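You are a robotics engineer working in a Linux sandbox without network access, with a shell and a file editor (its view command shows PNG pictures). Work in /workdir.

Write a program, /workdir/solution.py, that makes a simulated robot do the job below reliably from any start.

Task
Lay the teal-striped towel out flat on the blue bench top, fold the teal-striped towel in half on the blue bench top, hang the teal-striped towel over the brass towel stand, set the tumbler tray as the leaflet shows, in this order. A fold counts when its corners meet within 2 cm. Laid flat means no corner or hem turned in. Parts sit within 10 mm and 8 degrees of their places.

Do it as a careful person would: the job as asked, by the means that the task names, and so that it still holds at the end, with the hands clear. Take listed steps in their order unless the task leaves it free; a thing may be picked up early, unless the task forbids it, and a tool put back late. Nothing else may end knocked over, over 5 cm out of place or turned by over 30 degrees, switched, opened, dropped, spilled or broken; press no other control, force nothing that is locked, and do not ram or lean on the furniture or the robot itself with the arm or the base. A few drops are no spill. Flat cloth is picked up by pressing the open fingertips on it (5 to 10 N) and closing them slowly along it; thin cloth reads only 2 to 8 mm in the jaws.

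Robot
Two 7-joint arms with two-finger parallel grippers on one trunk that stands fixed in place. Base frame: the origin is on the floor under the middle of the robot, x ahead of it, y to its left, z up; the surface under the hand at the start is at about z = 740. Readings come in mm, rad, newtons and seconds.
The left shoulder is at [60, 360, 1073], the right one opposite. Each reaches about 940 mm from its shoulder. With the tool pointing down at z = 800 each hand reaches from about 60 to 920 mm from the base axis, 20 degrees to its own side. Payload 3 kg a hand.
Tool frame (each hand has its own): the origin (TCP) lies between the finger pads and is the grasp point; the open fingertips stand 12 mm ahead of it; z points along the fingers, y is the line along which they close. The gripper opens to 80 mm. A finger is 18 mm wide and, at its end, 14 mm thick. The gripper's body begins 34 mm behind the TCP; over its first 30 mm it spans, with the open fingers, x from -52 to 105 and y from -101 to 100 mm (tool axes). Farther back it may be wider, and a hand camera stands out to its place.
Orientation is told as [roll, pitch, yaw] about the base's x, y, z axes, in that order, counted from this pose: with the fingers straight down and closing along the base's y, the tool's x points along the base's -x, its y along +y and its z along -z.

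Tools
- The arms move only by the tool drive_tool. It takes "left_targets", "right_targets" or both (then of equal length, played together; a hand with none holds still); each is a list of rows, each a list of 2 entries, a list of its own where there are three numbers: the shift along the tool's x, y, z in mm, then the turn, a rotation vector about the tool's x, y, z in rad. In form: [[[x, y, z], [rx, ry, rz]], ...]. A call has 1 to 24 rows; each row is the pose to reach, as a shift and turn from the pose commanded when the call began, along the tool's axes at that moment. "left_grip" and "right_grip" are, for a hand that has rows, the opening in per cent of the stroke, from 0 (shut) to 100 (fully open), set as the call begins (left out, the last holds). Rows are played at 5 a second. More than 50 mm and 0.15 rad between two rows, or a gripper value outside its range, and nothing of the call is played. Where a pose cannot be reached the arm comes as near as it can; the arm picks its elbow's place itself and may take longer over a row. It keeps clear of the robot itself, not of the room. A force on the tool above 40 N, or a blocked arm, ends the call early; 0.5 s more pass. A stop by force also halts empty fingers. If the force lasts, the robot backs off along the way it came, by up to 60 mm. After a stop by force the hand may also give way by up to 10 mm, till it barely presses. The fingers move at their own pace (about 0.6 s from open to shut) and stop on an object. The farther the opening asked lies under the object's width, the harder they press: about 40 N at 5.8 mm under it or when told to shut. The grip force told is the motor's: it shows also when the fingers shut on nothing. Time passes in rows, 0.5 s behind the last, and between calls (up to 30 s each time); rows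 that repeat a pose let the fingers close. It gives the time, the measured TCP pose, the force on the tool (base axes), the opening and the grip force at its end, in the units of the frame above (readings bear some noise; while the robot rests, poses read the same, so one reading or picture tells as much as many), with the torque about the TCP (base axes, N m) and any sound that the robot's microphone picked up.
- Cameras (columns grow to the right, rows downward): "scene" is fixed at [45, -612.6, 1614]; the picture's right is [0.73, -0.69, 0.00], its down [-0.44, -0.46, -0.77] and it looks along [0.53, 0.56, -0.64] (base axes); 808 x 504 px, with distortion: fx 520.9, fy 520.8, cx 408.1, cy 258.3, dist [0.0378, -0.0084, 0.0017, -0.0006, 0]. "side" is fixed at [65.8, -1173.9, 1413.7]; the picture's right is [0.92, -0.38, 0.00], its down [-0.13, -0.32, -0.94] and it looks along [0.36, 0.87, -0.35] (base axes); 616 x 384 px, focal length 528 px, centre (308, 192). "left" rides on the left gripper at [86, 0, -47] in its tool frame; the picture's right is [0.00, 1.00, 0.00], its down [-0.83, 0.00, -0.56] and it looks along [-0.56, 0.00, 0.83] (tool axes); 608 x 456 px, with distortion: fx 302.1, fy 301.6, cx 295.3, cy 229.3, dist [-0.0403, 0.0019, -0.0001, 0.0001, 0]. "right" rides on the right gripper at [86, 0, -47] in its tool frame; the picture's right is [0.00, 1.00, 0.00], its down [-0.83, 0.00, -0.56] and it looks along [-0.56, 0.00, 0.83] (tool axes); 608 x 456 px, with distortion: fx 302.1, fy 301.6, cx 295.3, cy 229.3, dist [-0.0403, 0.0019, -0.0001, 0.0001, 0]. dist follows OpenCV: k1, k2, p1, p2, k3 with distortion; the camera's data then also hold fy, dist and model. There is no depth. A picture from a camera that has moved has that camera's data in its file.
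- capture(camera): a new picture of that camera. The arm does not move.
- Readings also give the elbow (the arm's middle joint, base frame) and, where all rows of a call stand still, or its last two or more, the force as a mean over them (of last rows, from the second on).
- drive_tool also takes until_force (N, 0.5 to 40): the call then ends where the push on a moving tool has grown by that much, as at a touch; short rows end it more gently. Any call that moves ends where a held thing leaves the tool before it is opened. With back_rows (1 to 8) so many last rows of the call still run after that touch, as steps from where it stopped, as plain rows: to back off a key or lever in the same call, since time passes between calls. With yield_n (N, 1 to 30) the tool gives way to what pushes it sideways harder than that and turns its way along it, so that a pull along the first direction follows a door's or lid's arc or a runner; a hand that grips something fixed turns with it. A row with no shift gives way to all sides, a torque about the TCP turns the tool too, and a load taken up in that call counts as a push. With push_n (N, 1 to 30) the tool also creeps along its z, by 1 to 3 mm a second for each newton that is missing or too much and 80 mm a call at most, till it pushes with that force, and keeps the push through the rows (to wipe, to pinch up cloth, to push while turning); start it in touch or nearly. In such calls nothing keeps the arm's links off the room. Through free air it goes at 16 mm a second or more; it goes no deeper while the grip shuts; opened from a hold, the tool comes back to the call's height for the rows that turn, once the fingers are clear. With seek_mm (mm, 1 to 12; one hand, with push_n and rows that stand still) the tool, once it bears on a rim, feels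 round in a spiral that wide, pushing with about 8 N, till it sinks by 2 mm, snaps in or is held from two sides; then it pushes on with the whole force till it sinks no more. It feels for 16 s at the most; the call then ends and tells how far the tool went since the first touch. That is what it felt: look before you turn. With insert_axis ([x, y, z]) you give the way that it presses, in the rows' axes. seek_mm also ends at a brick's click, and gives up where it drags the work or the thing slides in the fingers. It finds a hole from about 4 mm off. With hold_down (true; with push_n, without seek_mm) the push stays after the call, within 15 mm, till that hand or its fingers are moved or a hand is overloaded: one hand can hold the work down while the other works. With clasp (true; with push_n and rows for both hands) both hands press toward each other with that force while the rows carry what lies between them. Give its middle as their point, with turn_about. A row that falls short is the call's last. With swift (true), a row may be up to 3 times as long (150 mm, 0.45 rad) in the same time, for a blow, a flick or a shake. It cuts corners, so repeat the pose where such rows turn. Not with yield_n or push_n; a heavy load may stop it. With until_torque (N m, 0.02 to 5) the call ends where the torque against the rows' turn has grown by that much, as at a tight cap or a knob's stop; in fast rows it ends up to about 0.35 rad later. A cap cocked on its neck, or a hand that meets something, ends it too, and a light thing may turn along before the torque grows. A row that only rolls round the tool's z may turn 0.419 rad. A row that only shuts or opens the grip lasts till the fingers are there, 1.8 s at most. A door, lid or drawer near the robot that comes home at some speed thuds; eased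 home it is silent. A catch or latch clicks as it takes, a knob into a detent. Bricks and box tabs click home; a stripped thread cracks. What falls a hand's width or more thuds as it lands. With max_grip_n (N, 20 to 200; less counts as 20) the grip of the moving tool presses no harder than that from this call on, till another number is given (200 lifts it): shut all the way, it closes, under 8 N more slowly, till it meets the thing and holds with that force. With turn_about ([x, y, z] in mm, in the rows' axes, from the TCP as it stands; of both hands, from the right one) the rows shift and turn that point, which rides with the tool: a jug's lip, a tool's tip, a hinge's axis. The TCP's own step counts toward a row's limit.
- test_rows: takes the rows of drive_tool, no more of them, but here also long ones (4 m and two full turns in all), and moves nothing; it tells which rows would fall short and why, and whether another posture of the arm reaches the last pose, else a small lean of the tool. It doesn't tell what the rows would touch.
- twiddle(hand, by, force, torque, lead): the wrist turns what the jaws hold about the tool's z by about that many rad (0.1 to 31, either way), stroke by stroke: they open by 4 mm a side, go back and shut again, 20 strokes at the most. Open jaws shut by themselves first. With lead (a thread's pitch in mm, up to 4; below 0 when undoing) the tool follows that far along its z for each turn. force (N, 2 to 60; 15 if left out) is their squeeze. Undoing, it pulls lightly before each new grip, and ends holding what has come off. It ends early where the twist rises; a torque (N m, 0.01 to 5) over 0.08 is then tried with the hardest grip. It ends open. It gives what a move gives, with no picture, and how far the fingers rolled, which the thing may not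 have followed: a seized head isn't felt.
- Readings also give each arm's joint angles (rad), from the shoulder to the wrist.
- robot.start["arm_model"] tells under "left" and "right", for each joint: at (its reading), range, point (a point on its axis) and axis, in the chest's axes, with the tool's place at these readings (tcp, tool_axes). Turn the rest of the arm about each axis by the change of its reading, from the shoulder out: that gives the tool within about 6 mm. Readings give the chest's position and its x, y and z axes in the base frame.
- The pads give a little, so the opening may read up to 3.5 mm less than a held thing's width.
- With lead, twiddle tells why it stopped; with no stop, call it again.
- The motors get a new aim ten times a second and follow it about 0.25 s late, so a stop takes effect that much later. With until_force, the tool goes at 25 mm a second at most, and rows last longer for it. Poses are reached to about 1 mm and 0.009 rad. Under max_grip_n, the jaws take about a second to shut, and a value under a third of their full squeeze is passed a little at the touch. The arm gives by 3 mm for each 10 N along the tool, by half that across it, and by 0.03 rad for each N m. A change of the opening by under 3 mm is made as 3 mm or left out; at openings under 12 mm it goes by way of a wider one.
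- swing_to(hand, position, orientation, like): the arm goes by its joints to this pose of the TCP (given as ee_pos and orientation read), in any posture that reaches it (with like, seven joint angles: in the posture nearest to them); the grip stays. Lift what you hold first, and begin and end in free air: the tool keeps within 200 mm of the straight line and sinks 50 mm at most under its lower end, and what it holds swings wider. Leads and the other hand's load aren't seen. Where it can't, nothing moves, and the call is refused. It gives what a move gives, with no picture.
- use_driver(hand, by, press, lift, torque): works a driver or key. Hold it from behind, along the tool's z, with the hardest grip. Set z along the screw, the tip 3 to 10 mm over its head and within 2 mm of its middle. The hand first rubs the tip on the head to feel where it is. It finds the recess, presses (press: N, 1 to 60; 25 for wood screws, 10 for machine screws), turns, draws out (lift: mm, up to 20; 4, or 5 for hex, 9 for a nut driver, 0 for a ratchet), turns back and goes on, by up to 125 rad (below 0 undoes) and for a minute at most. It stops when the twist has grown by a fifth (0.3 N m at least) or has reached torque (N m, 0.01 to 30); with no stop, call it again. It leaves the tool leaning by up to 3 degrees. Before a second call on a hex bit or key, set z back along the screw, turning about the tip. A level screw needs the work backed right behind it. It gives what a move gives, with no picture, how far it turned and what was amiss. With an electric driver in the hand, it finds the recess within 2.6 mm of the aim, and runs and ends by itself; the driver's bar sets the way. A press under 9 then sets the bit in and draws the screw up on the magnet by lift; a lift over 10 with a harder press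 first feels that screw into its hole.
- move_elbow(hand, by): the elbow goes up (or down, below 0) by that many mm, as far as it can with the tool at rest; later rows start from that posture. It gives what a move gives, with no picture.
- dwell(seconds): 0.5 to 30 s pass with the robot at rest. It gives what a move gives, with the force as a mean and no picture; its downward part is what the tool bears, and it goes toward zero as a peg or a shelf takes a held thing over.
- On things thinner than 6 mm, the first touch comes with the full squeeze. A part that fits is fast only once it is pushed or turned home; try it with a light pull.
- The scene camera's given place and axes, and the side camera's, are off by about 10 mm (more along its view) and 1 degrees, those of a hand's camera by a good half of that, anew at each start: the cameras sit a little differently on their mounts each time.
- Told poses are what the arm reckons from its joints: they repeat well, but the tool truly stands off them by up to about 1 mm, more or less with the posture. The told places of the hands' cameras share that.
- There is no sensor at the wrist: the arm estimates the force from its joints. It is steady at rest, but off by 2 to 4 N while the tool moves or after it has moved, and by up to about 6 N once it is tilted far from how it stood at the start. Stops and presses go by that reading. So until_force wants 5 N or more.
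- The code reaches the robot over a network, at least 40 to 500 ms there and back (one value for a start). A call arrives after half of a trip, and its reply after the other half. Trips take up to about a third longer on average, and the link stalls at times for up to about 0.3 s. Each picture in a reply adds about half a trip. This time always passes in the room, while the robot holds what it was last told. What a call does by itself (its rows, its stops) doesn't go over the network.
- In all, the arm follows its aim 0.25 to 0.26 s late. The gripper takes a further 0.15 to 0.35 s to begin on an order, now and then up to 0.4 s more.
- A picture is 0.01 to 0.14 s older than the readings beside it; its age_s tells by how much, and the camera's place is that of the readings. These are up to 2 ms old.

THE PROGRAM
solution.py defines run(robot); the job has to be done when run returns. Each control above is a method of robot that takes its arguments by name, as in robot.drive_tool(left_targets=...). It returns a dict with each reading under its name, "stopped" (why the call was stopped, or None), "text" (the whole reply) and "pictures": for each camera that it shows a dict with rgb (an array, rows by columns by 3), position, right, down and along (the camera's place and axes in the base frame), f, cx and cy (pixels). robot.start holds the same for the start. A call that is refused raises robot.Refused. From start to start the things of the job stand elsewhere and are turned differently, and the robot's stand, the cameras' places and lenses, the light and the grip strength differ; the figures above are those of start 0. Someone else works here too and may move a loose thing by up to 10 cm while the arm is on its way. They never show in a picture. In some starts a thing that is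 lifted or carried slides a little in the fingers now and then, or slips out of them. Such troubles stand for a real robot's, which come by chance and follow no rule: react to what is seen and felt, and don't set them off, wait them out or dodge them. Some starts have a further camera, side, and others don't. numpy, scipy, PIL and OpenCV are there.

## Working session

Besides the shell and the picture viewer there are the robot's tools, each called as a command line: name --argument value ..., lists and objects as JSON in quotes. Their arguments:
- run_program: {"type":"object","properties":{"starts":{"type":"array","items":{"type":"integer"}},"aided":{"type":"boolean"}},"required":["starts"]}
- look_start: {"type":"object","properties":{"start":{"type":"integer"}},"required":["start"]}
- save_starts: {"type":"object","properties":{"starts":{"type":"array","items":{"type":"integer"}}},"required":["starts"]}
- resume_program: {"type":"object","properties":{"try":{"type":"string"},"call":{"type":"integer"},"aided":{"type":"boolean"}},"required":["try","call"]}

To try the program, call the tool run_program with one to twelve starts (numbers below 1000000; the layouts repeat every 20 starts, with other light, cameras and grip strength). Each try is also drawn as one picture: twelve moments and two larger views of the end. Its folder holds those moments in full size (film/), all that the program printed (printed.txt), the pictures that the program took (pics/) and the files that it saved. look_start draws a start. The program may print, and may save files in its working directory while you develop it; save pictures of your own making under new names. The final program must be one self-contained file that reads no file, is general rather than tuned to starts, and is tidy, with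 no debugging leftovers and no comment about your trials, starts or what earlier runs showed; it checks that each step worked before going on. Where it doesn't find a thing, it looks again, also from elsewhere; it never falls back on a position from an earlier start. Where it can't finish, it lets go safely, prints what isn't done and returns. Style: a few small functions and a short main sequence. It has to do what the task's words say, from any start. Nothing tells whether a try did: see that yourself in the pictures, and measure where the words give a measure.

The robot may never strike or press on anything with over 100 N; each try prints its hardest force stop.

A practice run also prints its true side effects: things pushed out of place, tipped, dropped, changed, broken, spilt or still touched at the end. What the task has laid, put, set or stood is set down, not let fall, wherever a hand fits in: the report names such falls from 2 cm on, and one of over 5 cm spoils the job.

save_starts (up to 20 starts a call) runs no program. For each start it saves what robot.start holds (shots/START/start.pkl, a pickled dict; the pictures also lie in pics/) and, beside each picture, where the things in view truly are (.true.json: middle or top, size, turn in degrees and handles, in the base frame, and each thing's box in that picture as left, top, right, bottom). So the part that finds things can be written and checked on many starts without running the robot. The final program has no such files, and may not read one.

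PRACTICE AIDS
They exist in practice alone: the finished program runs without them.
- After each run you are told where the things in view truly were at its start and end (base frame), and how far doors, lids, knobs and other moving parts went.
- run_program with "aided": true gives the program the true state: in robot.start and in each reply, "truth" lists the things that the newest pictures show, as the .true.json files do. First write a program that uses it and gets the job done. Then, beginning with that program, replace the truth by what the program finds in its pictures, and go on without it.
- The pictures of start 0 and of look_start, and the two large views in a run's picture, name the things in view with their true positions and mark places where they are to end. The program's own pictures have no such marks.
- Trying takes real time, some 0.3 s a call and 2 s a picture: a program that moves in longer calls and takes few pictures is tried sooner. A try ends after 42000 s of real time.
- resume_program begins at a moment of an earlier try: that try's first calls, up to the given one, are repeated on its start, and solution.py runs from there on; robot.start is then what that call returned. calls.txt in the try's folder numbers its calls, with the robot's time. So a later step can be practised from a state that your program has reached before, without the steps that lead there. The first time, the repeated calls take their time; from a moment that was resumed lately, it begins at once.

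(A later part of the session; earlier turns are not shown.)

```bash
cd /workdir; cat src/p3.py src/p4.py
```

```text
# ------------------------------------------------------------------ the survey

def stand_shape():
    feet = [ring(26, BENCH + 5) + [x, 0, 0] for x in (-RAIL_LENGTH / 2, RAIL_LENGTH / 2)]
    return np.concatenate([stand_points(24) + offset for offset in 9 * np.r_[np.eye(3), -np.eye(3)]] + feet)


def leaflet_shape(half_width):
    across, up = lattice(np.linspace(-half_width, half_width, 30), np.linspace(0, LEAFLET_HEIGHT, 18)).T
    return np.column_stack([up * LEAFLET_SLOPE, across, BENCH + up])


def rack_shape(slots):
    return np.concatenate([outline(40, 36, BENCH + 40), mat_arcs(slots, MAT_RADIUS)])


Thing = namedtuple("Thing", "model yaws shape")
THINGS = {"stand": Thing(stand_model(), range(-15, 16, 3), stand_shape()),
          "tray": Thing(tray_model(), range(0, 180, 10), outline(100, 53, BENCH + 9, 20)),
          "rack": Thing(rack_model(SLOTS), range(-90, 90, 10), rack_shape(SLOTS)),
          "green": Thing(glass_model("green"), (0,), glass_points()),
          "brown": Thing(glass_model("brown"), (0,), glass_points())}

SURVEY = [{"left": [viewpoint([520, 150], 560)], "right": [viewpoint([570, -300], 560)]},
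          {"left": [viewpoint([600, 330], 520, 35, 25)], "right": [viewpoint([600, -380], 500, -35, 25)]},
          {"left": [viewpoint([620, 40], 480, -60, 32)], "right": [viewpoint([620, -200], 480, 60, 32)]}]


def bench_spots(cell):
    """Spots of the bench that are not behind the leaflet."""
    spots = lattice(np.arange(cell.front, cell.front + 520, 4), np.arange(-720, 620, 4))
    leaflet = cell.places["leaflet"]
    depth, across = ((spots - leaflet[:2]) @ unit(leaflet[2] + turn) for turn in (0, 90))
    return spots[(depth < 0) | (abs(across) > 220)]


def survey(cell):
    """Look over the bench, calibrate the hand cameras on it and find every thing but the towel."""
    shots = []
    aside = 40 * min(cell.setbacks, 1) * unit(100 * cell.setbacks)
    for paths in [None] + SURVEY:
        if paths:
            cell.move({hand: shifted(paths[hand], *aside) for hand in HANDS}, 80, hold=1)
        shots += [(hand, cell.picture(hand), cell.pose(hand)) for hand in HANDS]
    cell.mounts, points = calibrate([shot[:2] for shot in shots])
    cell.tints = {hand: bench_tint([View(picture) for _, picture, _ in shots[i::2]])
                  for i, hand in enumerate(HANDS)}
    views = [View(picture, cell.mounts[hand]).classify(cell.tints[hand], pose, 80)
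             for hand, picture, pose in shots]
    cell.front = find_front(views[2:4])
    leaflet, half_width = find_leaflet(points, cell.front)
    cell.shapes["leaflet"] = leaflet_shape(half_width)
    cell.note("leaflet", leaflet)
    for name, thing in THINGS.items():
        match = search(views, thing.model, bench_spots(cell), thing.yaws)[0]
        if match.score < 0.3:
            raise Setback("the %s was not found" % name)
        cell.note(name, match.place)
    cell.towel = free_middle(cell)
    return True


def free_middle(cell):
    """The middle of the free part of the bench, beside the stand."""
    return np.array([max(cell.front + 130, 380), cell.places["stand"][1] - 310, 0])


def recheck(cell, view):
    """Follow up loose things that a view shows to have been moved."""
    for name in ("tray", "rack", "green", "brown"):
        thing, place = THINGS[name], cell.places[name]
        if score([view], thing.model.cues, place) < 0.3:
            match = search([view], thing.model, around(place, 120, 4), thing.yaws)[0]
            if match.score > 0.55:
                cell.note(name, match.place)


def overview(cell, xy, distance=470):
    """The left camera's view of a spot from above, with the right arm and the fingers out of its way."""
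    cell.park("right")
    ways = [[viewpoint(xy, distance - less, yaw, tilt, 10)]
            for less in (0, 60) for yaw in (0, -30) for tilt in np.roll((15, 22, 8), cell.setbacks)]
    cell.go("left", ways, 0, "look at the towel")
    cell.relax("left")
    view = cell.look("left")
    recheck(cell, view)
    return view


def peek(cell, hand, xy):
    """A hand camera's close view of a spot, from that hand's side."""
    ways = [[viewpoint(xy, distance, -SIDE[hand] * yaw, 24)] for distance in (300, 380) for yaw in (75, 45, 105, 15)]
    cell.go(hand, ways, 0, "look at the towel")
    return cell.look(hand)


# ------------------------------------------------------------ handling cloth

# A place of the towel to pinch: how it looks, the hand's yaw against the place's, the fingers'
# opening before the pinch and how far the hand moves along the place's x while they shut.
Grasp = namedtuple("Grasp", "model place turn opening drag", defaults=(36, 0))
# One hand's way as it trails the towel toward its own side: y, height and the hand's pitch.
TRAIL = [(-130, 570, -45), (130, 320, -15), (160, 100, 0)]


def both(place, along, z, gap, left=(0, 0), right=(0, 0)):
    """Poses of both hands, `gap` apart across a place's x, cameras outward, with (roll, pitch)."""
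    spots = put([[along, gap / 2, z], [along, -gap / 2, z]], place)
    return np.array([[*spots[0], *left, place[2] - 90], [*spots[1], *right, place[2] + 90]])


def split(waypoints, names=HANDS):
    return dict(zip(names, np.swapaxes(waypoints, 0, 1)))


def hands(cell, names=HANDS):
    return np.array([cell.pose(hand) for hand in names])


def held(cell):
    """The place midway between the hands, and the gap between them."""
    left, right = hands(cell)[:, :2]
    return np.array([*(left + right) / 2, wrap(bearing(left - right) - 90)]), np.linalg.norm(left - right)


def path_room(cell, waypoints, opening=20):
    paths = split(between(waypoints, 30))
    return min(cell.clearance(hand, paths[hand], opening, ["tray"]) for hand in HANDS)


def carry(cell, waypoints, step=30, **options):
    """Move both hands, which must still hold the towel afterwards."""
    touched = cell.move(split(waypoints), step=step, **options)
    if min(map(cell.width, HANDS)) < 1:
        raise Setback("the towel slipped out of the fingers")
    return touched


def approach(hand, place, turn=0, pitch=0):
    """The hand's way down to cloth that lies at a place, ending just over it."""
    height = CLOTH + 9 * abs(np.sin(np.radians(pitch)))
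    tips = hand_pose(place, height, wrap(place[2] + turn, MID_YAW[hand]), pitch)
    return np.array([backed_off(tips, distance) for distance in (112, 50, 17)])


def press(cell, hand, shifts, opening, **options):
    """Keep the fingertips pressed straight down while they move by these shifts."""
    pose = cell.pose(hand)
    cell.move({hand: [shifted(pose, *shift) for shift in shifts]}, opening,
              push_n=7, insert_axis=(-axes_of(pose)[2]).tolist(), **options)


def relocate(view, grasp, span):
    place, fit = locate([view], grasp.model, grasp.place, span, 24)
    if fit < 0.5:
        raise Setback("the towel is not where it was seen")
    return grasp._replace(place=place)


def pinch(cell, hand, grasp, pitches=(0, 10, 20, 30)):
    """Pinch the cloth, after a close look at it."""
    for _ in range(4):
        ways = [approach(hand, grasp.place, grasp.turn + twist, pitch) for twist in (0, 20, -20) for pitch in pitches]
        way = cell.go(hand, ways, grasp.opening, "pinch the towel", ["tray"], 12)
        expected, grasp = grasp.place, relocate(cell.look(hand), grasp, 30)
        dx, dy, turn = grasp.place - expected
        if np.hypot(dx, dy) < 12 and abs(turn) < 15:
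            cell.move({hand: way[1:2] + [dx, dy, 0, 0, 0, turn]})
            cell.move({hand: way[2:] + [dx, dy, 0, 0, 0, turn]}, step=5, until_force=10)
            press(cell, hand, [(0, 0)], grasp.opening, hold=2)
            press(cell, hand, [grasp.drag * unit(grasp.place[2])], 0, step=6, hold=3, max_grip_n=200)
            if cell.width(hand) > 1.5:
                return cell.pinching.add(hand)
            cell.move({hand: [backed_off(cell.pose(hand), 40)]}, grasp.opening)
    raise Setback("the fingers did not catch the towel")


def slide(cell, hand, strokes, opening, z=CLOTH, turns=(0, -25, 25, -65, 65, -105, 105)):
    """Press the fingertips on something flat and draw them along the first stroke that has room."""
    def way(stroke, turn, pitch):
        downs = [shifted(approach(hand, [*spot, MID_YAW[hand]], turn, pitch), dz=z - CLOTH) for spot in stroke]
        return np.array([*downs[0], *(down[-1] for down in downs[1:]), downs[-1][0]])

    ways = [way(stroke, turn, pitch) for stroke in strokes for turn in turns for pitch in (0, 15, 30)]
    way = cell.go(hand, ways, opening, "slide it", ["tray", "mat"], 10)
    cell.move({hand: way[1:3]})
    press(cell, hand, [(0, 0)], opening, hold=4)
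    press(cell, hand, (way[3:-1] - way[2])[:, :2], opening, step=12)
    cell.move({hand: way[-1:]})


def release_path(poses, outward):
    """The hands' way as they let go of corners so that these fall outward, and rise."""
    away = shifted(poses, *(22 * outward))
    return [away, shifted(away, dz=35)]


def release(cell, outward, names=HANDS):
    away, up = release_path(hands(cell, names), outward)
    cell.move(split([away], names), 44, step=5)
    cell.pinching -= set(names)
    cell.move(split([up], names))


def trail(cell, hand):
    """Let the towel hang from one hand and lay it across the bench, its lowest corner first."""
    side, pose, cell.towel = SIDE[hand], cell.pose(hand), free_middle(cell)
    cell.park(OTHER[hand])
    lifted = hand_pose([max(pose[0], 380), pose[1]], max(pose[2], BENCH + 400), pose[5])
    way = [hand_pose(cell.towel[:2] + [0, side * y], BENCH + z, -90 * side, pitch) for y, z, pitch in TRAIL]
    cell.move({hand: [lifted, way[0]]}, step=30, hold=4)
    cell.move({hand: way[1:]}, step=20)


def put_down(cell, names):
    """Lower the cloth in these hands to the bench and let go of it."""
    poses = hands(cell, names)
    poses[:, 2] = CLOTH + 28
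    cell.move(split([poses], names), step=5, until_force=8)
    release(cell, -unit(0), names)


def lay_down(cell):
    """After a setback: lay what the hands still hold of the towel on the free part of the bench."""
    names = [hand for hand in HANDS if hand in cell.pinching and cell.width(hand) > 1]
    if not names:
        return
    heights = hands(cell, names)[:, 2] - BENCH
    if heights.max() > 120 and len(names) == 1:
        trail(cell, names[0])
    elif heights.max() > 120:
        cell.towel, gap = free_middle(cell), min(held(cell)[1], 300)
        cell.move(split([shifted(hands(cell), dz=max(400 - heights.min(), 0)),
                         both(cell.towel, 120, BENCH + 400, gap), both(cell.towel, -30, BENCH + 100, gap)]), step=25)
    put_down(cell, names)


# ------------------------------------------------------------ laying it flat

# The towel's own frame has x across it and y along it. Its corners by their signs:
CORNERS = NEAR_LEFT, NEAR_RIGHT, FAR_LEFT, FAR_RIGHT = (-1, 1), (-1, -1), (1, 1), (1, -1)
HALF_TOWEL = np.array([TOWEL_WIDTH, TOWEL_LENGTH]) / 2
BLUNT = 12                                 # a corner that lacks more of its tip is turned in
# The hands' way as they lay the towel down toward the robot: x in its frame, z and their lean back.
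LAY = [(185, 1030, 20), (145, 1002, 20), (20, 885, 10), (-75, 800, 0), (-103, 772, 0)]
LAY_AWAY = [(-90, 1160, 0), (-75, 1110, 0), (50, 960, 0), (70, 900, 0)]    # only its lower half


def side_of(corner):
    return -corner[0] * corner[1]


def find_corner(view, make_model, corner, middle, span=240):
    """The best match for one corner of a towel that lies round a spot, if possible with its hem aside."""
    guess = np.array([*(middle[:2] + [0, 100 * corner[1]]), -90 * corner[1] - 12])
    for turn in (32, 80):
        match = locate([view], make_model(side_of(corner)), guess, span, turn)
        if match.score > 0.6:
            break
    return match


def slack(spots):
    """For each corner, by how much and which way it lies too near the others for a flat towel."""
    flat = np.array(CORNERS) * (HALF_TOWEL - INSET)
    spans = spots[:, None] - spots
    lengths = np.linalg.norm(spans, axis=2)
    short = np.maximum(np.linalg.norm(flat[:, None] - flat, axis=2) - lengths, 0)
    pulls = spans * (short / np.maximum(lengths, 1))[..., None]
    return pulls[range(4), short.argmax(1)]


def bluntness(view, place, side):
    """How much is missing from the tip of a corner that ought to be square."""
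    ticks = np.arange(-18, 60, 1.5)
    points = put(patch(side, ticks, ticks), place)
    mask = (shown([view], "cloth", points) > 0.5).reshape(len(ticks), -1)
    parts = cv2.connectedComponents(cv2.morphologyEx(mask.astype(np.uint8), cv2.MORPH_CLOSE, None))[1].ravel()
    cloth = points[parts == np.bincount(parts, mask.ravel()).argmax(), :2]
    u, v = (cloth @ -unit(place[2] + turn + np.arange(-20, 21, 4)) for turn in (0, 90 * side))
    return (u.max(0) + v.max(0) - (u + v).max(0)).min()


def bench_room(cell, places, without=()):
    """How far the flat towel, at each place, keeps from the things on the bench and from its edge."""
    points = cell.obstacles(without)
    offsets = points[None, points[:, 2] < BENCH + 45, :2] - places[:, None, :2]
    local = np.stack([(offsets * unit(places[:, 2] + turn).T[:, None]).sum(-1) for turn in (0, 90)], -1)
    to_edge = put(outline(*HALF_TOWEL, 0, 2), places)[..., 0].min(1) - cell.front
    return np.minimum(box_distance(local, -HALF_TOWEL, HALF_TOWEL).min(1), to_edge)


def lay_path(cell, place, gap=434, steps=LAY):
    """The left hand leans away from the rail, the right one from its own shoulder, as far as needed."""
    left, right = both(place, LAY[-1][0], 0, gap)[:, :2]
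    left_pitch = np.interp(cell.places["stand"][1] - left[1], [75, 92, 112, 132], [45, 35, 20, 0])
    right_pitch = np.interp(np.linalg.norm(right - SHOULDER["right"][:2]), [250, 320], [30, 0])
    return [both(place, along, z, gap, (lean, left_pitch), (-lean, right_pitch)) for along, z, lean in steps]


def plan_flat(cell):
    """The place for the flat towel, between the stand and the other things."""
    def path(place):
        poses = lay_path(cell, place)
        return poses + release_path(poses[-1], -unit(0))
    beside = cell.places["stand"][1] - TOWEL_LENGTH / 2
    places = lattice(cell.front + np.arange(170, 275, 10), beside - np.arange(50, 150, 5), [0])
    cramp = np.linalg.norm(places[:, :2] - [130, 220] - SHOULDER["right"][:2], axis=1)
    merit = (0.5 * np.minimum(bench_room(cell, places), 25) + np.minimum(bench_room(cell, places, ["tray"]), 15)
             + 0.2 * np.minimum(cramp, 290) - 0.05 * places[:, 0] - 0.05 * abs(places[:, 1] - beside + 90))
    return choose(places[np.argsort(-merit)], lambda place: path_room(cell, path(place)),
                  lambda place: cell.reaches(split(path(place))), "lay the towel out", enough=8)


def bare_right_corner(cell, spot):
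    """The grasp at the towel's right corner, which is drawn out if pleats lie on it."""
    for tries_left in (2, 1, 0):
        view = peek(cell, "right", spot)
        place, fit = find_corner(view, tip_model, NEAR_RIGHT, spot[:2] + [0, 140], 160)
        if fit < 0.5:
            raise Setback("the towel's second corner does not show")
        tip = put(patch(-1, [18], [1]), place)[0, :2]
        spot = np.maximum(tip + 45 * unit(place[2] + 90), [cell.front + 12, -np.inf])
        if not tries_left or score([view], [stripe_cue(-1, (20, 28, 36, 44))], place) > 0.25:
            return Grasp(tip_model(-1), place, 0)
        slide(cell, "right", [(tip, spot)], 0, turns=place[2] - MID_YAW["right"] + np.array([-90, -65, 90, 0]))


def take_near_edge(cell, view, middle):
    """Pinch the left corner and draw it aside, out of the right hand's way; pinch the right corner."""
    left, right = (find_corner(view, tip_model, corner, middle) for corner in (NEAR_LEFT, NEAR_RIGHT))
    if left.score < 0.5:
        raise Setback("no corner of the towel shows")
    pinch(cell, "left", Grasp(tip_model(1), left.place, 0))
    y = cell.places["stand"][1] - 145
    apart = right.score > 0.6 and np.linalg.norm((right.place - left.place)[:2]) > 60
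    other = right.place if apart else np.array([cell.front + 100, y - 300])
    x = max(left.place[0], 340, other[0] + np.sqrt(max(250 ** 2 - (y - other[1]) ** 2, 0)))
    cell.move({"left": [backed_off(cell.pose("left"), 40), hand_pose([x, y], BENCH + 90, -90)]}, step=25)
    pinch(cell, "right", bare_right_corner(cell, other))


def spread(cell, place, steps=LAY):
    """Lift the towel by the two corners in the hands, stretch it and lay it down at a place."""
    start = hands(cell)
    start[:, 2] = BENCH + 280
    start[:, 0] = np.maximum(start[:, 0], 380)
    carry(cell, [start, both(place, 100, BENCH + 380, np.clip(held(cell)[1], 250, 390))])
    taut = carry(cell, [both(place, 100, BENCH + 380, 442)], step=5, until_force=10)
    if held(cell)[1] < 400:
        raise Setback("the hands hold too short a piece of the towel")
    path = lay_path(cell, place, held(cell)[1] - 10 * taut - 4, steps)
    carry(cell, path[:1], hold=2)
    carry(cell, path[1:], step=20)


def take_any_end(cell, view):
    """Pinch whatever sticks out of the heap; tells with which hand."""
    for place, fit in search([view], end_model(), bench_spots(cell)[::3], range(0, 360, 20), 4):
        for hand in HANDS if fit > 0.5 else ():
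            with suppress(Setback):
                cell.park(OTHER[hand])
                pinch(cell, hand, Grasp(end_model(), place, 0, 44))
                return hand
    raise Setback("no end of the towel could be taken")


def take_lowest_corner(cell, hand):
    """Pinch the corner that trails toward a hand. Tells whether it lay open, and that way up
    in which a flat towel's near corner lies for this hand."""
    side = SIDE[hand]
    guess = np.array([*(cell.towel[:2] + [0, 110 * side]), -90 * side])
    view = peek(cell, hand, guess)
    end = locate([view], end_model(), guess, 150, 60)
    if end.score < 0.5:
        raise Setback("the towel's end does not show")
    corner = locate([view], tip_model(side), end.place + [0, 0, -45 * side], 24, 32)
    suits = corner.score > 0.7 and score([view], [stripe_cue(side, (9, 18, 27))], corner.place) > 0.25
    DEBUG(cell, "lowest", hand, end, corner, suits)
    pinch(cell, hand, Grasp(tip_model(side), corner.place, 0) if suits else Grasp(end_model(), end.place, 0, 44))
    return suits


def unravel(cell, view, place):
    """Get a long edge of any heap into the hands. The towel's lowest corner goes from hand to hand
    until it suits one. Laid down by that and the opposite end, the towel bares the edge's other corner."""
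    hand = take_any_end(cell, view)
    for _ in range(8):
        trail(cell, hand)
        if take_lowest_corner(cell, OTHER[hand]):
            break
        put_down(cell, [hand])
        hand = OTHER[hand]
    side = SIDE[hand]
    spread(cell, place, LAY_AWAY)
    cell.move({hand: [hand_pose(place[:2] + [50, 130 * side], BENCH + 100, -90 * side)]}, step=20)
    put_down(cell, [hand])
    guess = place + [-70, 60 * side, -60 * side]
    corner, fit = locate([peek(cell, hand, guess)], tip_model(side), guess, 130, 40)
    if fit < 0.6:
        raise Setback("the towel's second corner does not show")
    pinch(cell, hand, Grasp(tip_model(side), corner, 0))


def untuck(cell, spots, index, size):
    """Stroke the towel inward beside a corner that is turned under, so that it rolls out, and back."""
    inward = unit(cell.towel[2] + bearing(-np.array(CORNERS[index])))
    tip = spots[index ^ 1] + spots[index ^ 2] - spots[index ^ 3] - INSET * np.sqrt(2) * inward
    starts = [tip + (1.5 * size + extra) * inward for extra in (38, 60, 90)]
    slide(cell, HANDS[index % 2], [(start, start + (1.5 * size + 15) * inward, start) for start in starts], 0)


def smooth(cell, hand, spot, pull):
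    """Draw a corner outward until the ridge behind it is gone."""
    shift = pull * (1 + 6 / np.linalg.norm(pull))
    shift[0] = max(shift[0], cell.front + 15 - spot[0])
    slide(cell, hand, [(spot - inside * unit(bearing(pull)), spot - inside * unit(bearing(pull)) + shift)
                       for inside in (0, 15, 30)], 0)


def slide_clear(cell, place):
    """Draw the flat towel off what it lies on, as far as the stand allows; tells whether it did."""
    shifts = lattice(range(-20, 21, 5), range(0, 81, 5), [0])
    room = bench_room(cell, place + shifts)
    free = bench_room(cell, place + shifts, set(cell.bodies) - {"stand"}) > 6
    best = np.argmax(np.minimum(room, 6) - 0.05 * np.linalg.norm(shifts, axis=1) + 100 * free)
    needed = bench_room(cell, place[None])[0] < min(-4, room[best] - 12)
    if needed:
        spots = put([[0, along, 0] for along in (215, 190, 160)], place)[:, :2]
        slide(cell, "left", [(spot, spot + shifts[best, :2]) for spot in spots], 70)
    return needed


def touch_up(cell, view, places, fits):
    """Tells whether an outspread towel lies quite flat and free; if not, mends its worst flaw."""
    spots = places[:, :2]
    cell.towel = np.array([*spots.mean(0), bearing(np.array(CORNERS)[:, 1] @ spots) - 90])
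    pulls = slack(spots)
    short = np.linalg.norm(pulls, axis=1)
    blunt = np.array([bluntness(view, place, side_of(corner)) for place, corner in zip(places, CORNERS)])
    DEBUG(cell, 'blunt', blunt)
    worst = blunt.argmax()
    if blunt[worst] > BLUNT:
        return untuck(cell, spots, worst, max(blunt[worst], short[worst]))
    if short.max() < 10:
        return not slide_clear(cell, cell.towel)
    worst = np.argmax(short - 10 * fits - [0, 0, 5, 5])
    return smooth(cell, HANDS[worst % 2], spots[worst], pulls[worst])


def flat_step(cell):
    """Tells whether the towel lies flat; if not, does the next thing toward that."""
    view = overview(cell, cell.towel)
    places, fits = map(np.array, zip(*(find_corner(view, corner_model, corner, cell.towel) for corner in CORNERS)))
    short = np.linalg.norm(slack(places[:, :2]), axis=1).max()
    DEBUG(cell, 'flat', np.round(fits, 2).tolist(), np.linalg.norm(slack(places[:, :2]), axis=1), places[:, :2].ravel())
    if fits.min() > 0.45 and short < (90 if cell.touch_ups < 5 else 10):
        cell.touch_ups += 1
        return touch_up(cell, view, places, fits)
    place = plan_flat(cell)
    cell.lifts, cell.touch_ups = cell.lifts + 1, 0
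    near_edge_shows = min(fits[:2]) > 0.7 and places[0, 1] - places[1, 1] > 300
    if cell.lifts == 1 or near_edge_shows and cell.lifts % 2 == 0:
        take_near_edge(cell, view, cell.towel)
    else:
        unravel(cell, view, place)
    cell.towel = place
    spread(cell, place)
    return release(cell, -unit(0))
```

```bash
cd /workdir; cat src/p5.py src/p6.py src/p7.py
```

```text
# ---------------------------------------------------------------- folding it

HEM_GAP = TOWEL_WIDTH - 2 * INSET
# The hands' way (x from the lower hem, z) as they lay the towel away from the robot and fold it back.
FOLD = [(-45, 1235), (5, 1205), (60, 1168), (275, 980), (215, 930), (115, 860)]
FOLD_END = [(56, 800), (32, 774)]
GIVE_WAY = np.array([0, 0, 45, -30, 0, 0])  # the left hand leans out of the right arm's way


def find_hem(cell):
    """The grasps at the two corners of the flat towel's right hem."""
    guess = put([[0, -160, 0]], cell.towel)[0]
    view = overview(cell, guess, 420)
    near, far = (find_corner(view, corner_model, corner, guess, 200) for corner in (NEAR_RIGHT, FAR_RIGHT))
    if min(near.score, far.score) < 0.45 or abs(np.linalg.norm(near.place[:2] - far.place[:2]) - HEM_GAP) > 30:
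        raise Setback("the towel's hem was not found")
    yaw = bearing(far.place - near.place)
    cell.towel = np.array([*(near.place + far.place)[:2] / 2 + (HALF_TOWEL[1] - INSET) * unit(yaw + 90), yaw])
    return Grasp(corner_model(-1), near.place, -90), Grasp(corner_model(1), far.place, 90)


def hem_shift(cell, near, far):
    """The least slide of the towel that gives both hands room at its hem; None if it needs none."""
    def room(shift):
        left, right = approach("left", near.place + shift, near.turn), approach("right", far.place + shift, far.turn, 10)
        return min(cell.clearance("left", [*left, left[-1] + GIVE_WAY], near.opening, ["tray"]),
                   cell.clearance("right", right, far.opening, ["tray"]))
    back = np.linspace(0, np.clip(near.place[0] - cell.front - 15, 0, 120), 9)
    shifts = lattice(-back, range(0, 221, 20), [0])
    rooms = np.array([room(shift) for shift in shifts])
    best = np.argmax(np.minimum(rooms, 25) - 0.02 * np.linalg.norm(shifts, axis=1))
    return shifts[best, :2] if rooms[0] < min(12, rooms[best] - 5) else None


def turn_path(cell, place):
    """Lift the towel by its hem and turn it until the hem faces the robot."""
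    start, end = held(cell)[0], np.array([*put([[FOLD[0][0], 0, 0]], place)[0, :2], place[2]])
    leans = hands(cell)[:, 3:5]
    waypoints = []
    for moved, turned, z in ((0.1, 0, 860), (0.6, 0.25, 1040), (1, 0.6, 1200), (1, 1, FOLD[0][1])):
        middle = start + (end - start) * [moved, moved, turned]
        middle[0] = max(middle[0], 400)
        waypoints.append(both(middle, 0, z, HEM_GAP - 12, *leans * (1 - turned)))
    return waypoints + fold_path(place)[:1]


def fold_path(place, steps=FOLD):
    return [both(place, along, z, HEM_GAP - 5) for along, z in steps]


def plan_fold(cell):
    """The place for the middle of the lower hem, with room to pinch the crease later."""
    def path(place):
        return fold_path(place, FOLD + [(10, BENCH + 30), (220, BENCH + 20)])
    places = lattice(max(cell.front + 30, 280) + np.arange(0, 81, 20),
                     cell.places["stand"][1] - np.array([295, 275, 315, 335]), [0])
    return choose(places, lambda place: path_room(cell, path(place), 66),
                  lambda place: cell.reaches(split(turn_path(cell, place) + path(place))), "fold the towel")


def hem_corners(views, hem, span):
    """The grasps at the left and right corner of a hem that faces the robot, each from its own view."""
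    guesses = put([[INSET, HEM_GAP / 2, hem[2]], [INSET, -HEM_GAP / 2, hem[2]]], hem)
    return [relocate(view, Grasp(corner_model(side), guess, 90 * side), span)
            for view, side, guess in zip(views, (-1, 1), guesses)]


def spots_of(grasps):
    return np.array([grasp.place[:2] for grasp in grasps])


def hem_place(grasps):
    left, right = spots_of(grasps)
    yaw = bearing(left - right) - 90
    return np.array([*((left + right) / 2 - INSET * unit(yaw)), yaw])


def lay_lower_half(cell):
    """Lay the lower half of the held towel down, anew if its hem is not straight; gives its corners."""
    for _ in range(3):
        hem = plan_fold(cell)
        carry(cell, turn_path(cell, hem), hold=4)
        carry(cell, fold_path(hem), step=20)
        views = [cell.look(hand) for hand in HANDS]
        with suppress(Setback):
            lower = hem_corners(views, hem, 60)
            blunt = [bluntness(view, grasp.place, side) for view, grasp, side in zip(views, lower, (-1, 1))]
            gap = np.linalg.norm(np.subtract(*spots_of(lower)))
            DEBUG(cell, "lower", hem, hem_place(lower), np.array(blunt), gap.round())
            if max(blunt) < BLUNT and abs(gap - HEM_GAP) < 15:
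                return lower
    raise Setback("a corner of the hem stays turned in")


def fold_over(cell):
    """Fold the held hem onto the other; take it up again as long as the corners do not meet."""
    for _ in range(3):
        lower = lay_lower_half(cell)
        cell.towel = hem = hem_place(lower)
        path = fold_path(hem, FOLD_END)
        carry(cell, path, step=15)
        release(cell, -unit(hem[2]))
        DEBUG(cell, "released", cell.picture("left") is None, cell.picture("right") is None)
        view = overview(cell, put([[100, 0, 0]], hem)[0], 380)
        upper = hem_corners([view, view], hem, 40)
        DEBUG(cell, "fold error", (spots_of(upper) - spots_of(lower)).ravel(), hem)
        if np.linalg.norm(spots_of(upper) - spots_of(lower), axis=1).max() < 16:
            return True
        for hand, grasp in zip(HANDS, upper):
            pinch(cell, hand, grasp)
    raise Setback("the corners of the fold do not meet")


def fold_step(cell):
    """Tells whether the flat towel has been folded hem to hem; does the next thing toward that."""
    near, far = find_hem(cell)
    shift = hem_shift(cell, near, far)
    if shift is not None:
        spot = put([[0, -110, 0]], cell.towel)[0, :2]
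        slide(cell, "left", [(spot, spot + shift)], 70)
        cell.towel = cell.towel + [*shift, 0]
        return False
    pinch(cell, "left", near, (0, 10))
    cell.move({"left": [cell.pose("left") + GIVE_WAY]})
    pinch(cell, "right", far, (10, 0, 20))
    return fold_over(cell)


# ---------------------------------------------------------------- hanging it

# The cloth's way over the rail: how far on its near side (-y), z, and the share of the left hand's lean.
DRAPE = [(140, 1180, 0), (-25, 1180, 0), (-16, 1018, 0.15), (20, 1006, 0.4), (48, 976, 0.75), (54, 938, 1)]
RIGHT_ROLL = 75


def drape_path(cell, gap, lean):
    """Poses in which the cloth leaves both hands' fingertips along one line. At a far stand
    the hands lean away from the robot, for reach."""
    stand = cell.places["stand"]
    far = ramp(stand[0], 560, 710)
    place = stand - [*(15 * far * unit(stand[2])), 90]
    waypoints = []
    for along, z, share in DRAPE:
        poses = both(place, along, z, gap, (-lean * share, far * (20 - 10 * share)), (RIGHT_ROLL, 0))
        poses[1, 5] -= 20 * far
        waypoints.append(np.array([backed_off(pose, 20) for pose in poses]))
    return waypoints


def hang_path(cell, lean):
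    """Lift the towel by its crease, turn it along the rail, drape it and draw back."""
    start, gap = held(cell)
    drape = drape_path(cell, gap - 4, lean)
    lift = both(start, -30, 950, gap - 2)
    end = np.array([*drape[0][:, :2].mean(0), -90])
    turn = [both(start + (end - start) * [1, moved, turned], -20, z, gap - 4, *drape[0][:, 3:5] * turned)
            for moved, turned, z in ((0.2, 0.3, 1100), (0.5, 0.65, 1170))]
    return [lift] + turn + drape + [np.array([backed_off(pose, 70) for pose in drape[-1]])]


def hangs(cell):
    """Whether the towel covers the rail and none of it lies on the bench beside the stand."""
    stand = cell.places["stand"]
    view = overview(cell, stand, 560)
    on, off = lattice(range(-100, 101, 20), [0], [RAIL + 10]), lattice(range(-120, 121, 20), (-130, -90, 90), [CLOTH])
    DEBUG(cell, "hangs %.2f" % score([view], [("cloth", on, off)], stand))
    return score([view], [("cloth", on, off)], stand) > 0.7


def hang_step(cell):
    """Take the folded towel by its crease, drape it over the rail and tell whether it hangs there."""
    view = overview(cell, put([[100, 0, 0]], cell.towel)[0], 380 + 40 * min(cell.setbacks, 2))
    cell.towel = hem = hem_place(hem_corners([view, view], cell.towel, 120))
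    for hand, side in zip(HANDS, (1, -1)):
        place = put([[TOWEL_LENGTH / 2 - CREASE_INSET, side * HEM_GAP / 2, hem[2] + 180]], hem)[0]
        pinch(cell, hand, relocate(view, Grasp(crease_model(side), place, 90 * side, 66, 26), 40))
    paths = [hang_path(cell, lean) for lean in (32, 42, 24)]
    path = choose(paths, lambda path: np.inf, lambda path: cell.reaches(split(path)), "hang the towel")
    carry(cell, path[:4], hold=3)
    carry(cell, path[4:5], step=20, hold=4)
    carry(cell, path[5:-1], step=20)
    cell.move(split(path[-2:-1]), 40, hold=4)
    cell.pinching.clear()
    cell.move(split(path[-1:]), step=15)
    return hangs(cell)


# ------------------------------------------------------------ setting the tray

HOVER = BENCH + 180                        # the hand looks at a thing from this height
MAT_REACH, MAT_LEAN = 72, 43               # from the fingers to a held mat's lower edge; its lean
GLASS_GRIP, GLASS_PITCH = 63, 15           # the grip's distance from a glass's mouth; the hand's lean
YAWS = sorted(range(-60, 151, 15), key=lambda yaw: abs(yaw - 30))


def glance(cell, xy, distance, yaw):
    """The right camera's slanted view of a spot, if possible along a yaw."""
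    ways = [[viewpoint(xy, distance + extra, other, 25, 10)]
            for extra in (0, 120) for other in sorted(YAWS, key=lambda other: abs(other - yaw))]
    cell.go("right", ways, 80, "look at the bench", enough=25)
    return cell.look("right")


def find(cell, name, models, span, taken=()):
    """Look for a thing from one side after another, until a look agrees with its noted place or
    with the look before, and note it anew. Gives the number of the model that fits, and the view."""
    spots, earlier = bench_spots(cell), [cell.places[name]] * len(models)
    spots = spots[np.linalg.norm(spots - cell.places[name][:2], axis=1) < span]
    for spot in taken:
        spots = spots[np.linalg.norm(spots - spot, axis=1) > MAT_RADIUS + 10]
    for look, yaw in enumerate(np.roll([30, 105, -45, 75], -cell.setbacks)):
        view = glance(cell, cell.places[name], 180 + span + 30 * look, yaw)
        matches = [search([view], model, spots, range(0, 360, 15))[0] for model in models]
        fits = [fit - np.linalg.norm(place[:2] - other[:2]) / 50 for (place, fit), other in zip(matches, earlier)]
        if max(fits) > 0.48:
            cell.note(name, matches[np.argmax(fits)].place)
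            return np.argmax(fits), view
        earlier = [match.place if match.score > 0.5 else other for match, other in zip(matches, earlier)]
    raise Setback("the %s was not found" % name)


def hover_over(cell, poses, opening, name):
    """Bring the hand over the first of the poses that it can go down to; gives that and the view."""
    ways = [[shifted(pose, dz=HOVER - pose[2]), pose] for pose in poses]
    return cell.go("right", ways, opening, "take the " + name, [name], 10)[-1], cell.look("right")


def pick_up(cell, name, pose, width, rise=50):
    cell.move({"right": [shifted(pose, dz=40)]})
    if cell.move({"right": [pose]}, step=4, until_force=8):
        cell.move({"right": [shifted(cell.pose("right"), dz=1.5)]})
    cell.grip("right", 0, max_grip_n=30)
    if abs(cell.width("right") - width) > 4:
        raise Setback("the fingers missed the " + name)
    cell.load = name
    cell.bodies.pop(name, None)
    cell.move({"right": [shifted(pose, dz=rise)]}, step=20)


def set_down(cell, poses, opening):
    """Carry the load to the first of the poses that has room, and lower it until it touches."""
    name = cell.load
    ways = [[shifted(pose, dz=45), pose] for pose in poses]
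    pose = cell.go("right", ways, opening, "set the %s down" % name, ["tray"], 10)[-1]
    cell.move({"right": [shifted(pose, dz=20)]}, step=15)
    if not cell.move({"right": [shifted(pose, dz=-20)]}, step=4, until_force=5):
        raise Setback("the %s did not touch down" % name)
    cell.note(name, pose[[0, 1, 5]])
    cell.load = None


def open_and_rise(cell, opening, hand="right"):
    cell.grip(hand, opening)
    pose = backed_off(cell.pose(hand), 40)
    cell.move({hand: [pose, shifted(pose, dz=40)]}, step=20)


def ring_spot(cell, side):
    """The middle of the tray's left (1) or right (-1) ring."""
    tray = cell.places["tray"]
    return tray[:2] + side * RING_OFFSET * unit(wrap(tray[2], 90, 180))


def take_racked_mat(cell):
    """Take a mat out of the rack by its faces."""
    height = MAT_CENTRE + MAT_REACH - MAT_RADIUS
    for slot in SLOTS:
        place = np.array([*put([[0, slot, 0]], cell.places["rack"])[0, :2], cell.places["rack"][2]])
        poses = [hand_pose(place, height, wrap(place[2], middle, 180)) for middle in (20, 130)]
        pose, view = hover_over(cell, poses, 24, "rack")
        place, fit = locate([view], rim_model(), pose[[0, 1, 5]], 12, 8)
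        if fit > 0.5:
            return pick_up(cell, "mat", hand_pose(place, height, place[2]), 5, HOVER - height)
    find(cell, "rack", [rack_model(SLOTS), rack_model(SLOTS[:1])], 150)
    raise Setback("the rack has been moved")


def lay_mat(cell, spot):
    """Stand the mat's edge in a ring, leaning, and let it sink flat on the opening fingers."""
    edges = [hand_pose(spot + MAT_RADIUS * unit(yaw + 90 * lean), TRAY_FLOOR + 2, yaw, 0, lean * MAT_LEAN)
             for yaw in YAWS for lean in (1, -1)]
    set_down(cell, [backed_off(edge, MAT_REACH) for edge in edges], 76)
    cell.move({"right": [shifted(cell.pose("right"), dz=1.5)]}, 40, hold=3)
    cell.grip("right", 76)
    cell.move({"right": [backed_off(cell.pose("right"), 24)]}, step=6)
    cell.move({"right": [shifted(cell.pose("right"), dz=60)]})


def move_fallen_mat(cell, spot, taken):
    """Take a mat that lies flat by its rim, and put it in a ring."""
    try:
        find(cell, "mat", [mat_model(BENCH + 6), mat_model(MAT_TOP + 3)], 250, taken)
    except Setback:
        del cell.bodies["mat"]
        raise
    middle = cell.places["mat"][:2]
    try:
        pose, view = hover_over(cell, [hand_pose(middle, BENCH + 11, yaw) for yaw in YAWS], 80, "mat")
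    except OutOfReach:
        others = cell.obstacles(["mat"])[:, :2]
        outward = sorted(map(unit, range(0, 360, 20)),
                         key=lambda way: -np.linalg.norm(others - middle - 50 * way, axis=1).min())
        return slide(cell, "right", [(middle + 24 * way, middle + 84 * way) for way in outward[:6]], 0, BENCH + 8)
    pose[:2] = max((locate([view], mat_model(z), cell.places["mat"], 15) for z in (BENCH + 6, MAT_TOP + 3)),
                   key=lambda match: match.score).place[:2]
    pick_up(cell, "mat", pose, 2 * MAT_RADIUS - 1)
    set_down(cell, [hand_pose(spot, MAT_TOP + 9, yaw) for yaw in YAWS], 80)
    open_and_rise(cell, 80)


def mat_step(cell, side, filled):
    """Tells whether a ring has its mat; if not, does the next thing toward that."""
    view = find(cell, "tray", [tray_model()], 120)[1]
    spot = ring_spot(cell, side)
    place, fit = locate([view], mat_model(MAT_TOP), np.array([*spot, 0]), 24)
    if fit > 0.45:
        cell.bodies.pop("mat", None)
        if np.linalg.norm(spot - place[:2]) < 4.5:
            return True
        slide(cell, "right", [(place[:2], spot)], 0, MAT_TOP + 2)
    elif "mat" in cell.bodies:
        move_fallen_mat(cell, spot, [ring_spot(cell, other) for other in filled])
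    else:
        take_racked_mat(cell)
        lay_mat(cell, spot)
    return False


def stand_up(cell, colour):
    """Pick up a glass that lies on its side and stand it mouth down on a free spot."""
    place = cell.places[colour]
    spot = put([[GLASS_HEIGHT / 2 - GLASS_GRIP, 0, 0]], place)[0]
    poses = [hand_pose(spot, BENCH + glass_radius(GLASS_GRIP), wrap(place[2] + turn, MID_YAW["right"]), pitch)
             for turn, pitch in ((180, 52), (0, -24))]
    pose = hover_over(cell, poses, 80, colour)[0]
    pick_up(cell, colour, pose, 50, 150)
    pitch = pose[4] - np.sign(pose[4]) * 94
    free = lattice(cell.front + np.array([220, 140]), cell.places["tray"][1] + np.array([260, 340, 180]), YAWS[::2])
    set_down(cell, [hand_pose(place, BENCH + GLASS_GRIP, place[2], pitch) for place in free], 80)
    open_and_rise(cell, 80)


def glass_step(cell, colour, side):
    """Tells whether a glass stands on its mat; if not, does the next thing toward that."""
    find(cell, "tray", [tray_model()], 120)
    spot, floors = ring_spot(cell, side), (BENCH, MAT_TOP)
    best = find(cell, colour, [standing_model(colour, z) for z in floors] + [lying_model(colour)], 160)[0]
    if best == 2:
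        return stand_up(cell, colour)
    if np.linalg.norm(cell.places[colour][:2] - spot) < 45:
        best = 1
    poses = [hand_pose(cell.places[colour], floors[best] + GLASS_GRIP, yaw, GLASS_PITCH) for yaw in YAWS]
    pose, view = hover_over(cell, poses, 80, colour)
    place, fit = locate([view], standing_model(colour, floors[best]), pose[[0, 1, 5]], 15, 16)
    if fit < 0.55:
        raise Setback("the %s glass has been moved" % colour)
    if np.linalg.norm(place[:2] - spot) < 6:
        return True
    pick_up(cell, colour, hand_pose(place, pose[2], pose[5], GLASS_PITCH), 50)
    set_down(cell, [hand_pose(spot, MAT_TOP + GLASS_GRIP, yaw, GLASS_PITCH) for yaw in YAWS], 72)
    open_and_rise(cell, 72)
    return False


# -------------------------------------------------------------------- the job

def put_back(cell):
    """After a setback: set down what the right hand still holds, or note where it fell."""
    pose = cell.pose("right")
    cell.note(cell.load, pose[[0, 1, 5]])
    cell.load = None
    if cell.width("right") > 2:
        cell.move({"right": [shifted(pose, dz=BENCH - pose[2])]}, step=5, until_force=6)


def let_go(cell):
    with suppress(Setback):
        put_back(cell) if cell.load else lay_down(cell)
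    for hand in HANDS:
        if cell.pose(hand)[2] < HOVER - 40 or hand in cell.pinching:
            with suppress(Setback):
                open_and_rise(cell, min(cell.width(hand) + 22, 80), hand)
    cell.pinching.clear()


def persist(cell, step, *args, tries=10, setbacks=5):
    """Repeat a step until it tells that its work is done."""
    reason, most = "it kept coming out wrong", cell.setbacks + setbacks
    for _ in range(tries):
        try:
            if step(cell, *args):
                return
        except Setback as setback:
            FAILED(cell, setback)
            reason, cell.setbacks = setback, cell.setbacks + 1
            let_go(cell)
            if cell.setbacks >= most:
                break
    raise Setback(reason)


def towel_steps(cell):
    """If a later step spoils the towel's shape, all three begin anew."""
    persist(cell, flat_step)
    CHECKPOINT(cell, "flat")
    persist(cell, fold_step, setbacks=3)
    CHECKPOINT(cell, "fold")
    persist(cell, hang_step, tries=3)
    CHECKPOINT(cell, "hang")
    return True


def set_tray(cell):
    """A mat in each ring, the green glass on the left one and the brown glass on the right."""
    persist(cell, mat_step, -1, [])
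    persist(cell, mat_step, 1, [-1])
    cell.bodies["rack"] = put(rack_shape(()), cell.places["rack"])
    for colour, side in (("green", 1), ("brown", -1), ("green", 1)):
        persist(cell, glass_step, colour, side)


def run(robot):
    cell = Cell(robot)
    to_do = ["lay the towel flat, fold it and hang it", "set the tumbler tray"]
    try:
        persist(cell, survey)
        CHECKPOINT(cell, "survey")
        persist(cell, towel_steps, tries=3, setbacks=30)
        to_do.pop(0)
        cell.park("left")
        set_tray(cell)
        to_do.pop(0)
        if not hangs(cell):
            to_do.append("hang the towel")
            raise Setback("it has slid off the rail")
        print("The job is done.")
    except Setback as reason:
        let_go(cell)
        print("Not done: %s (%s)." % ("; ".join(to_do), reason))
```

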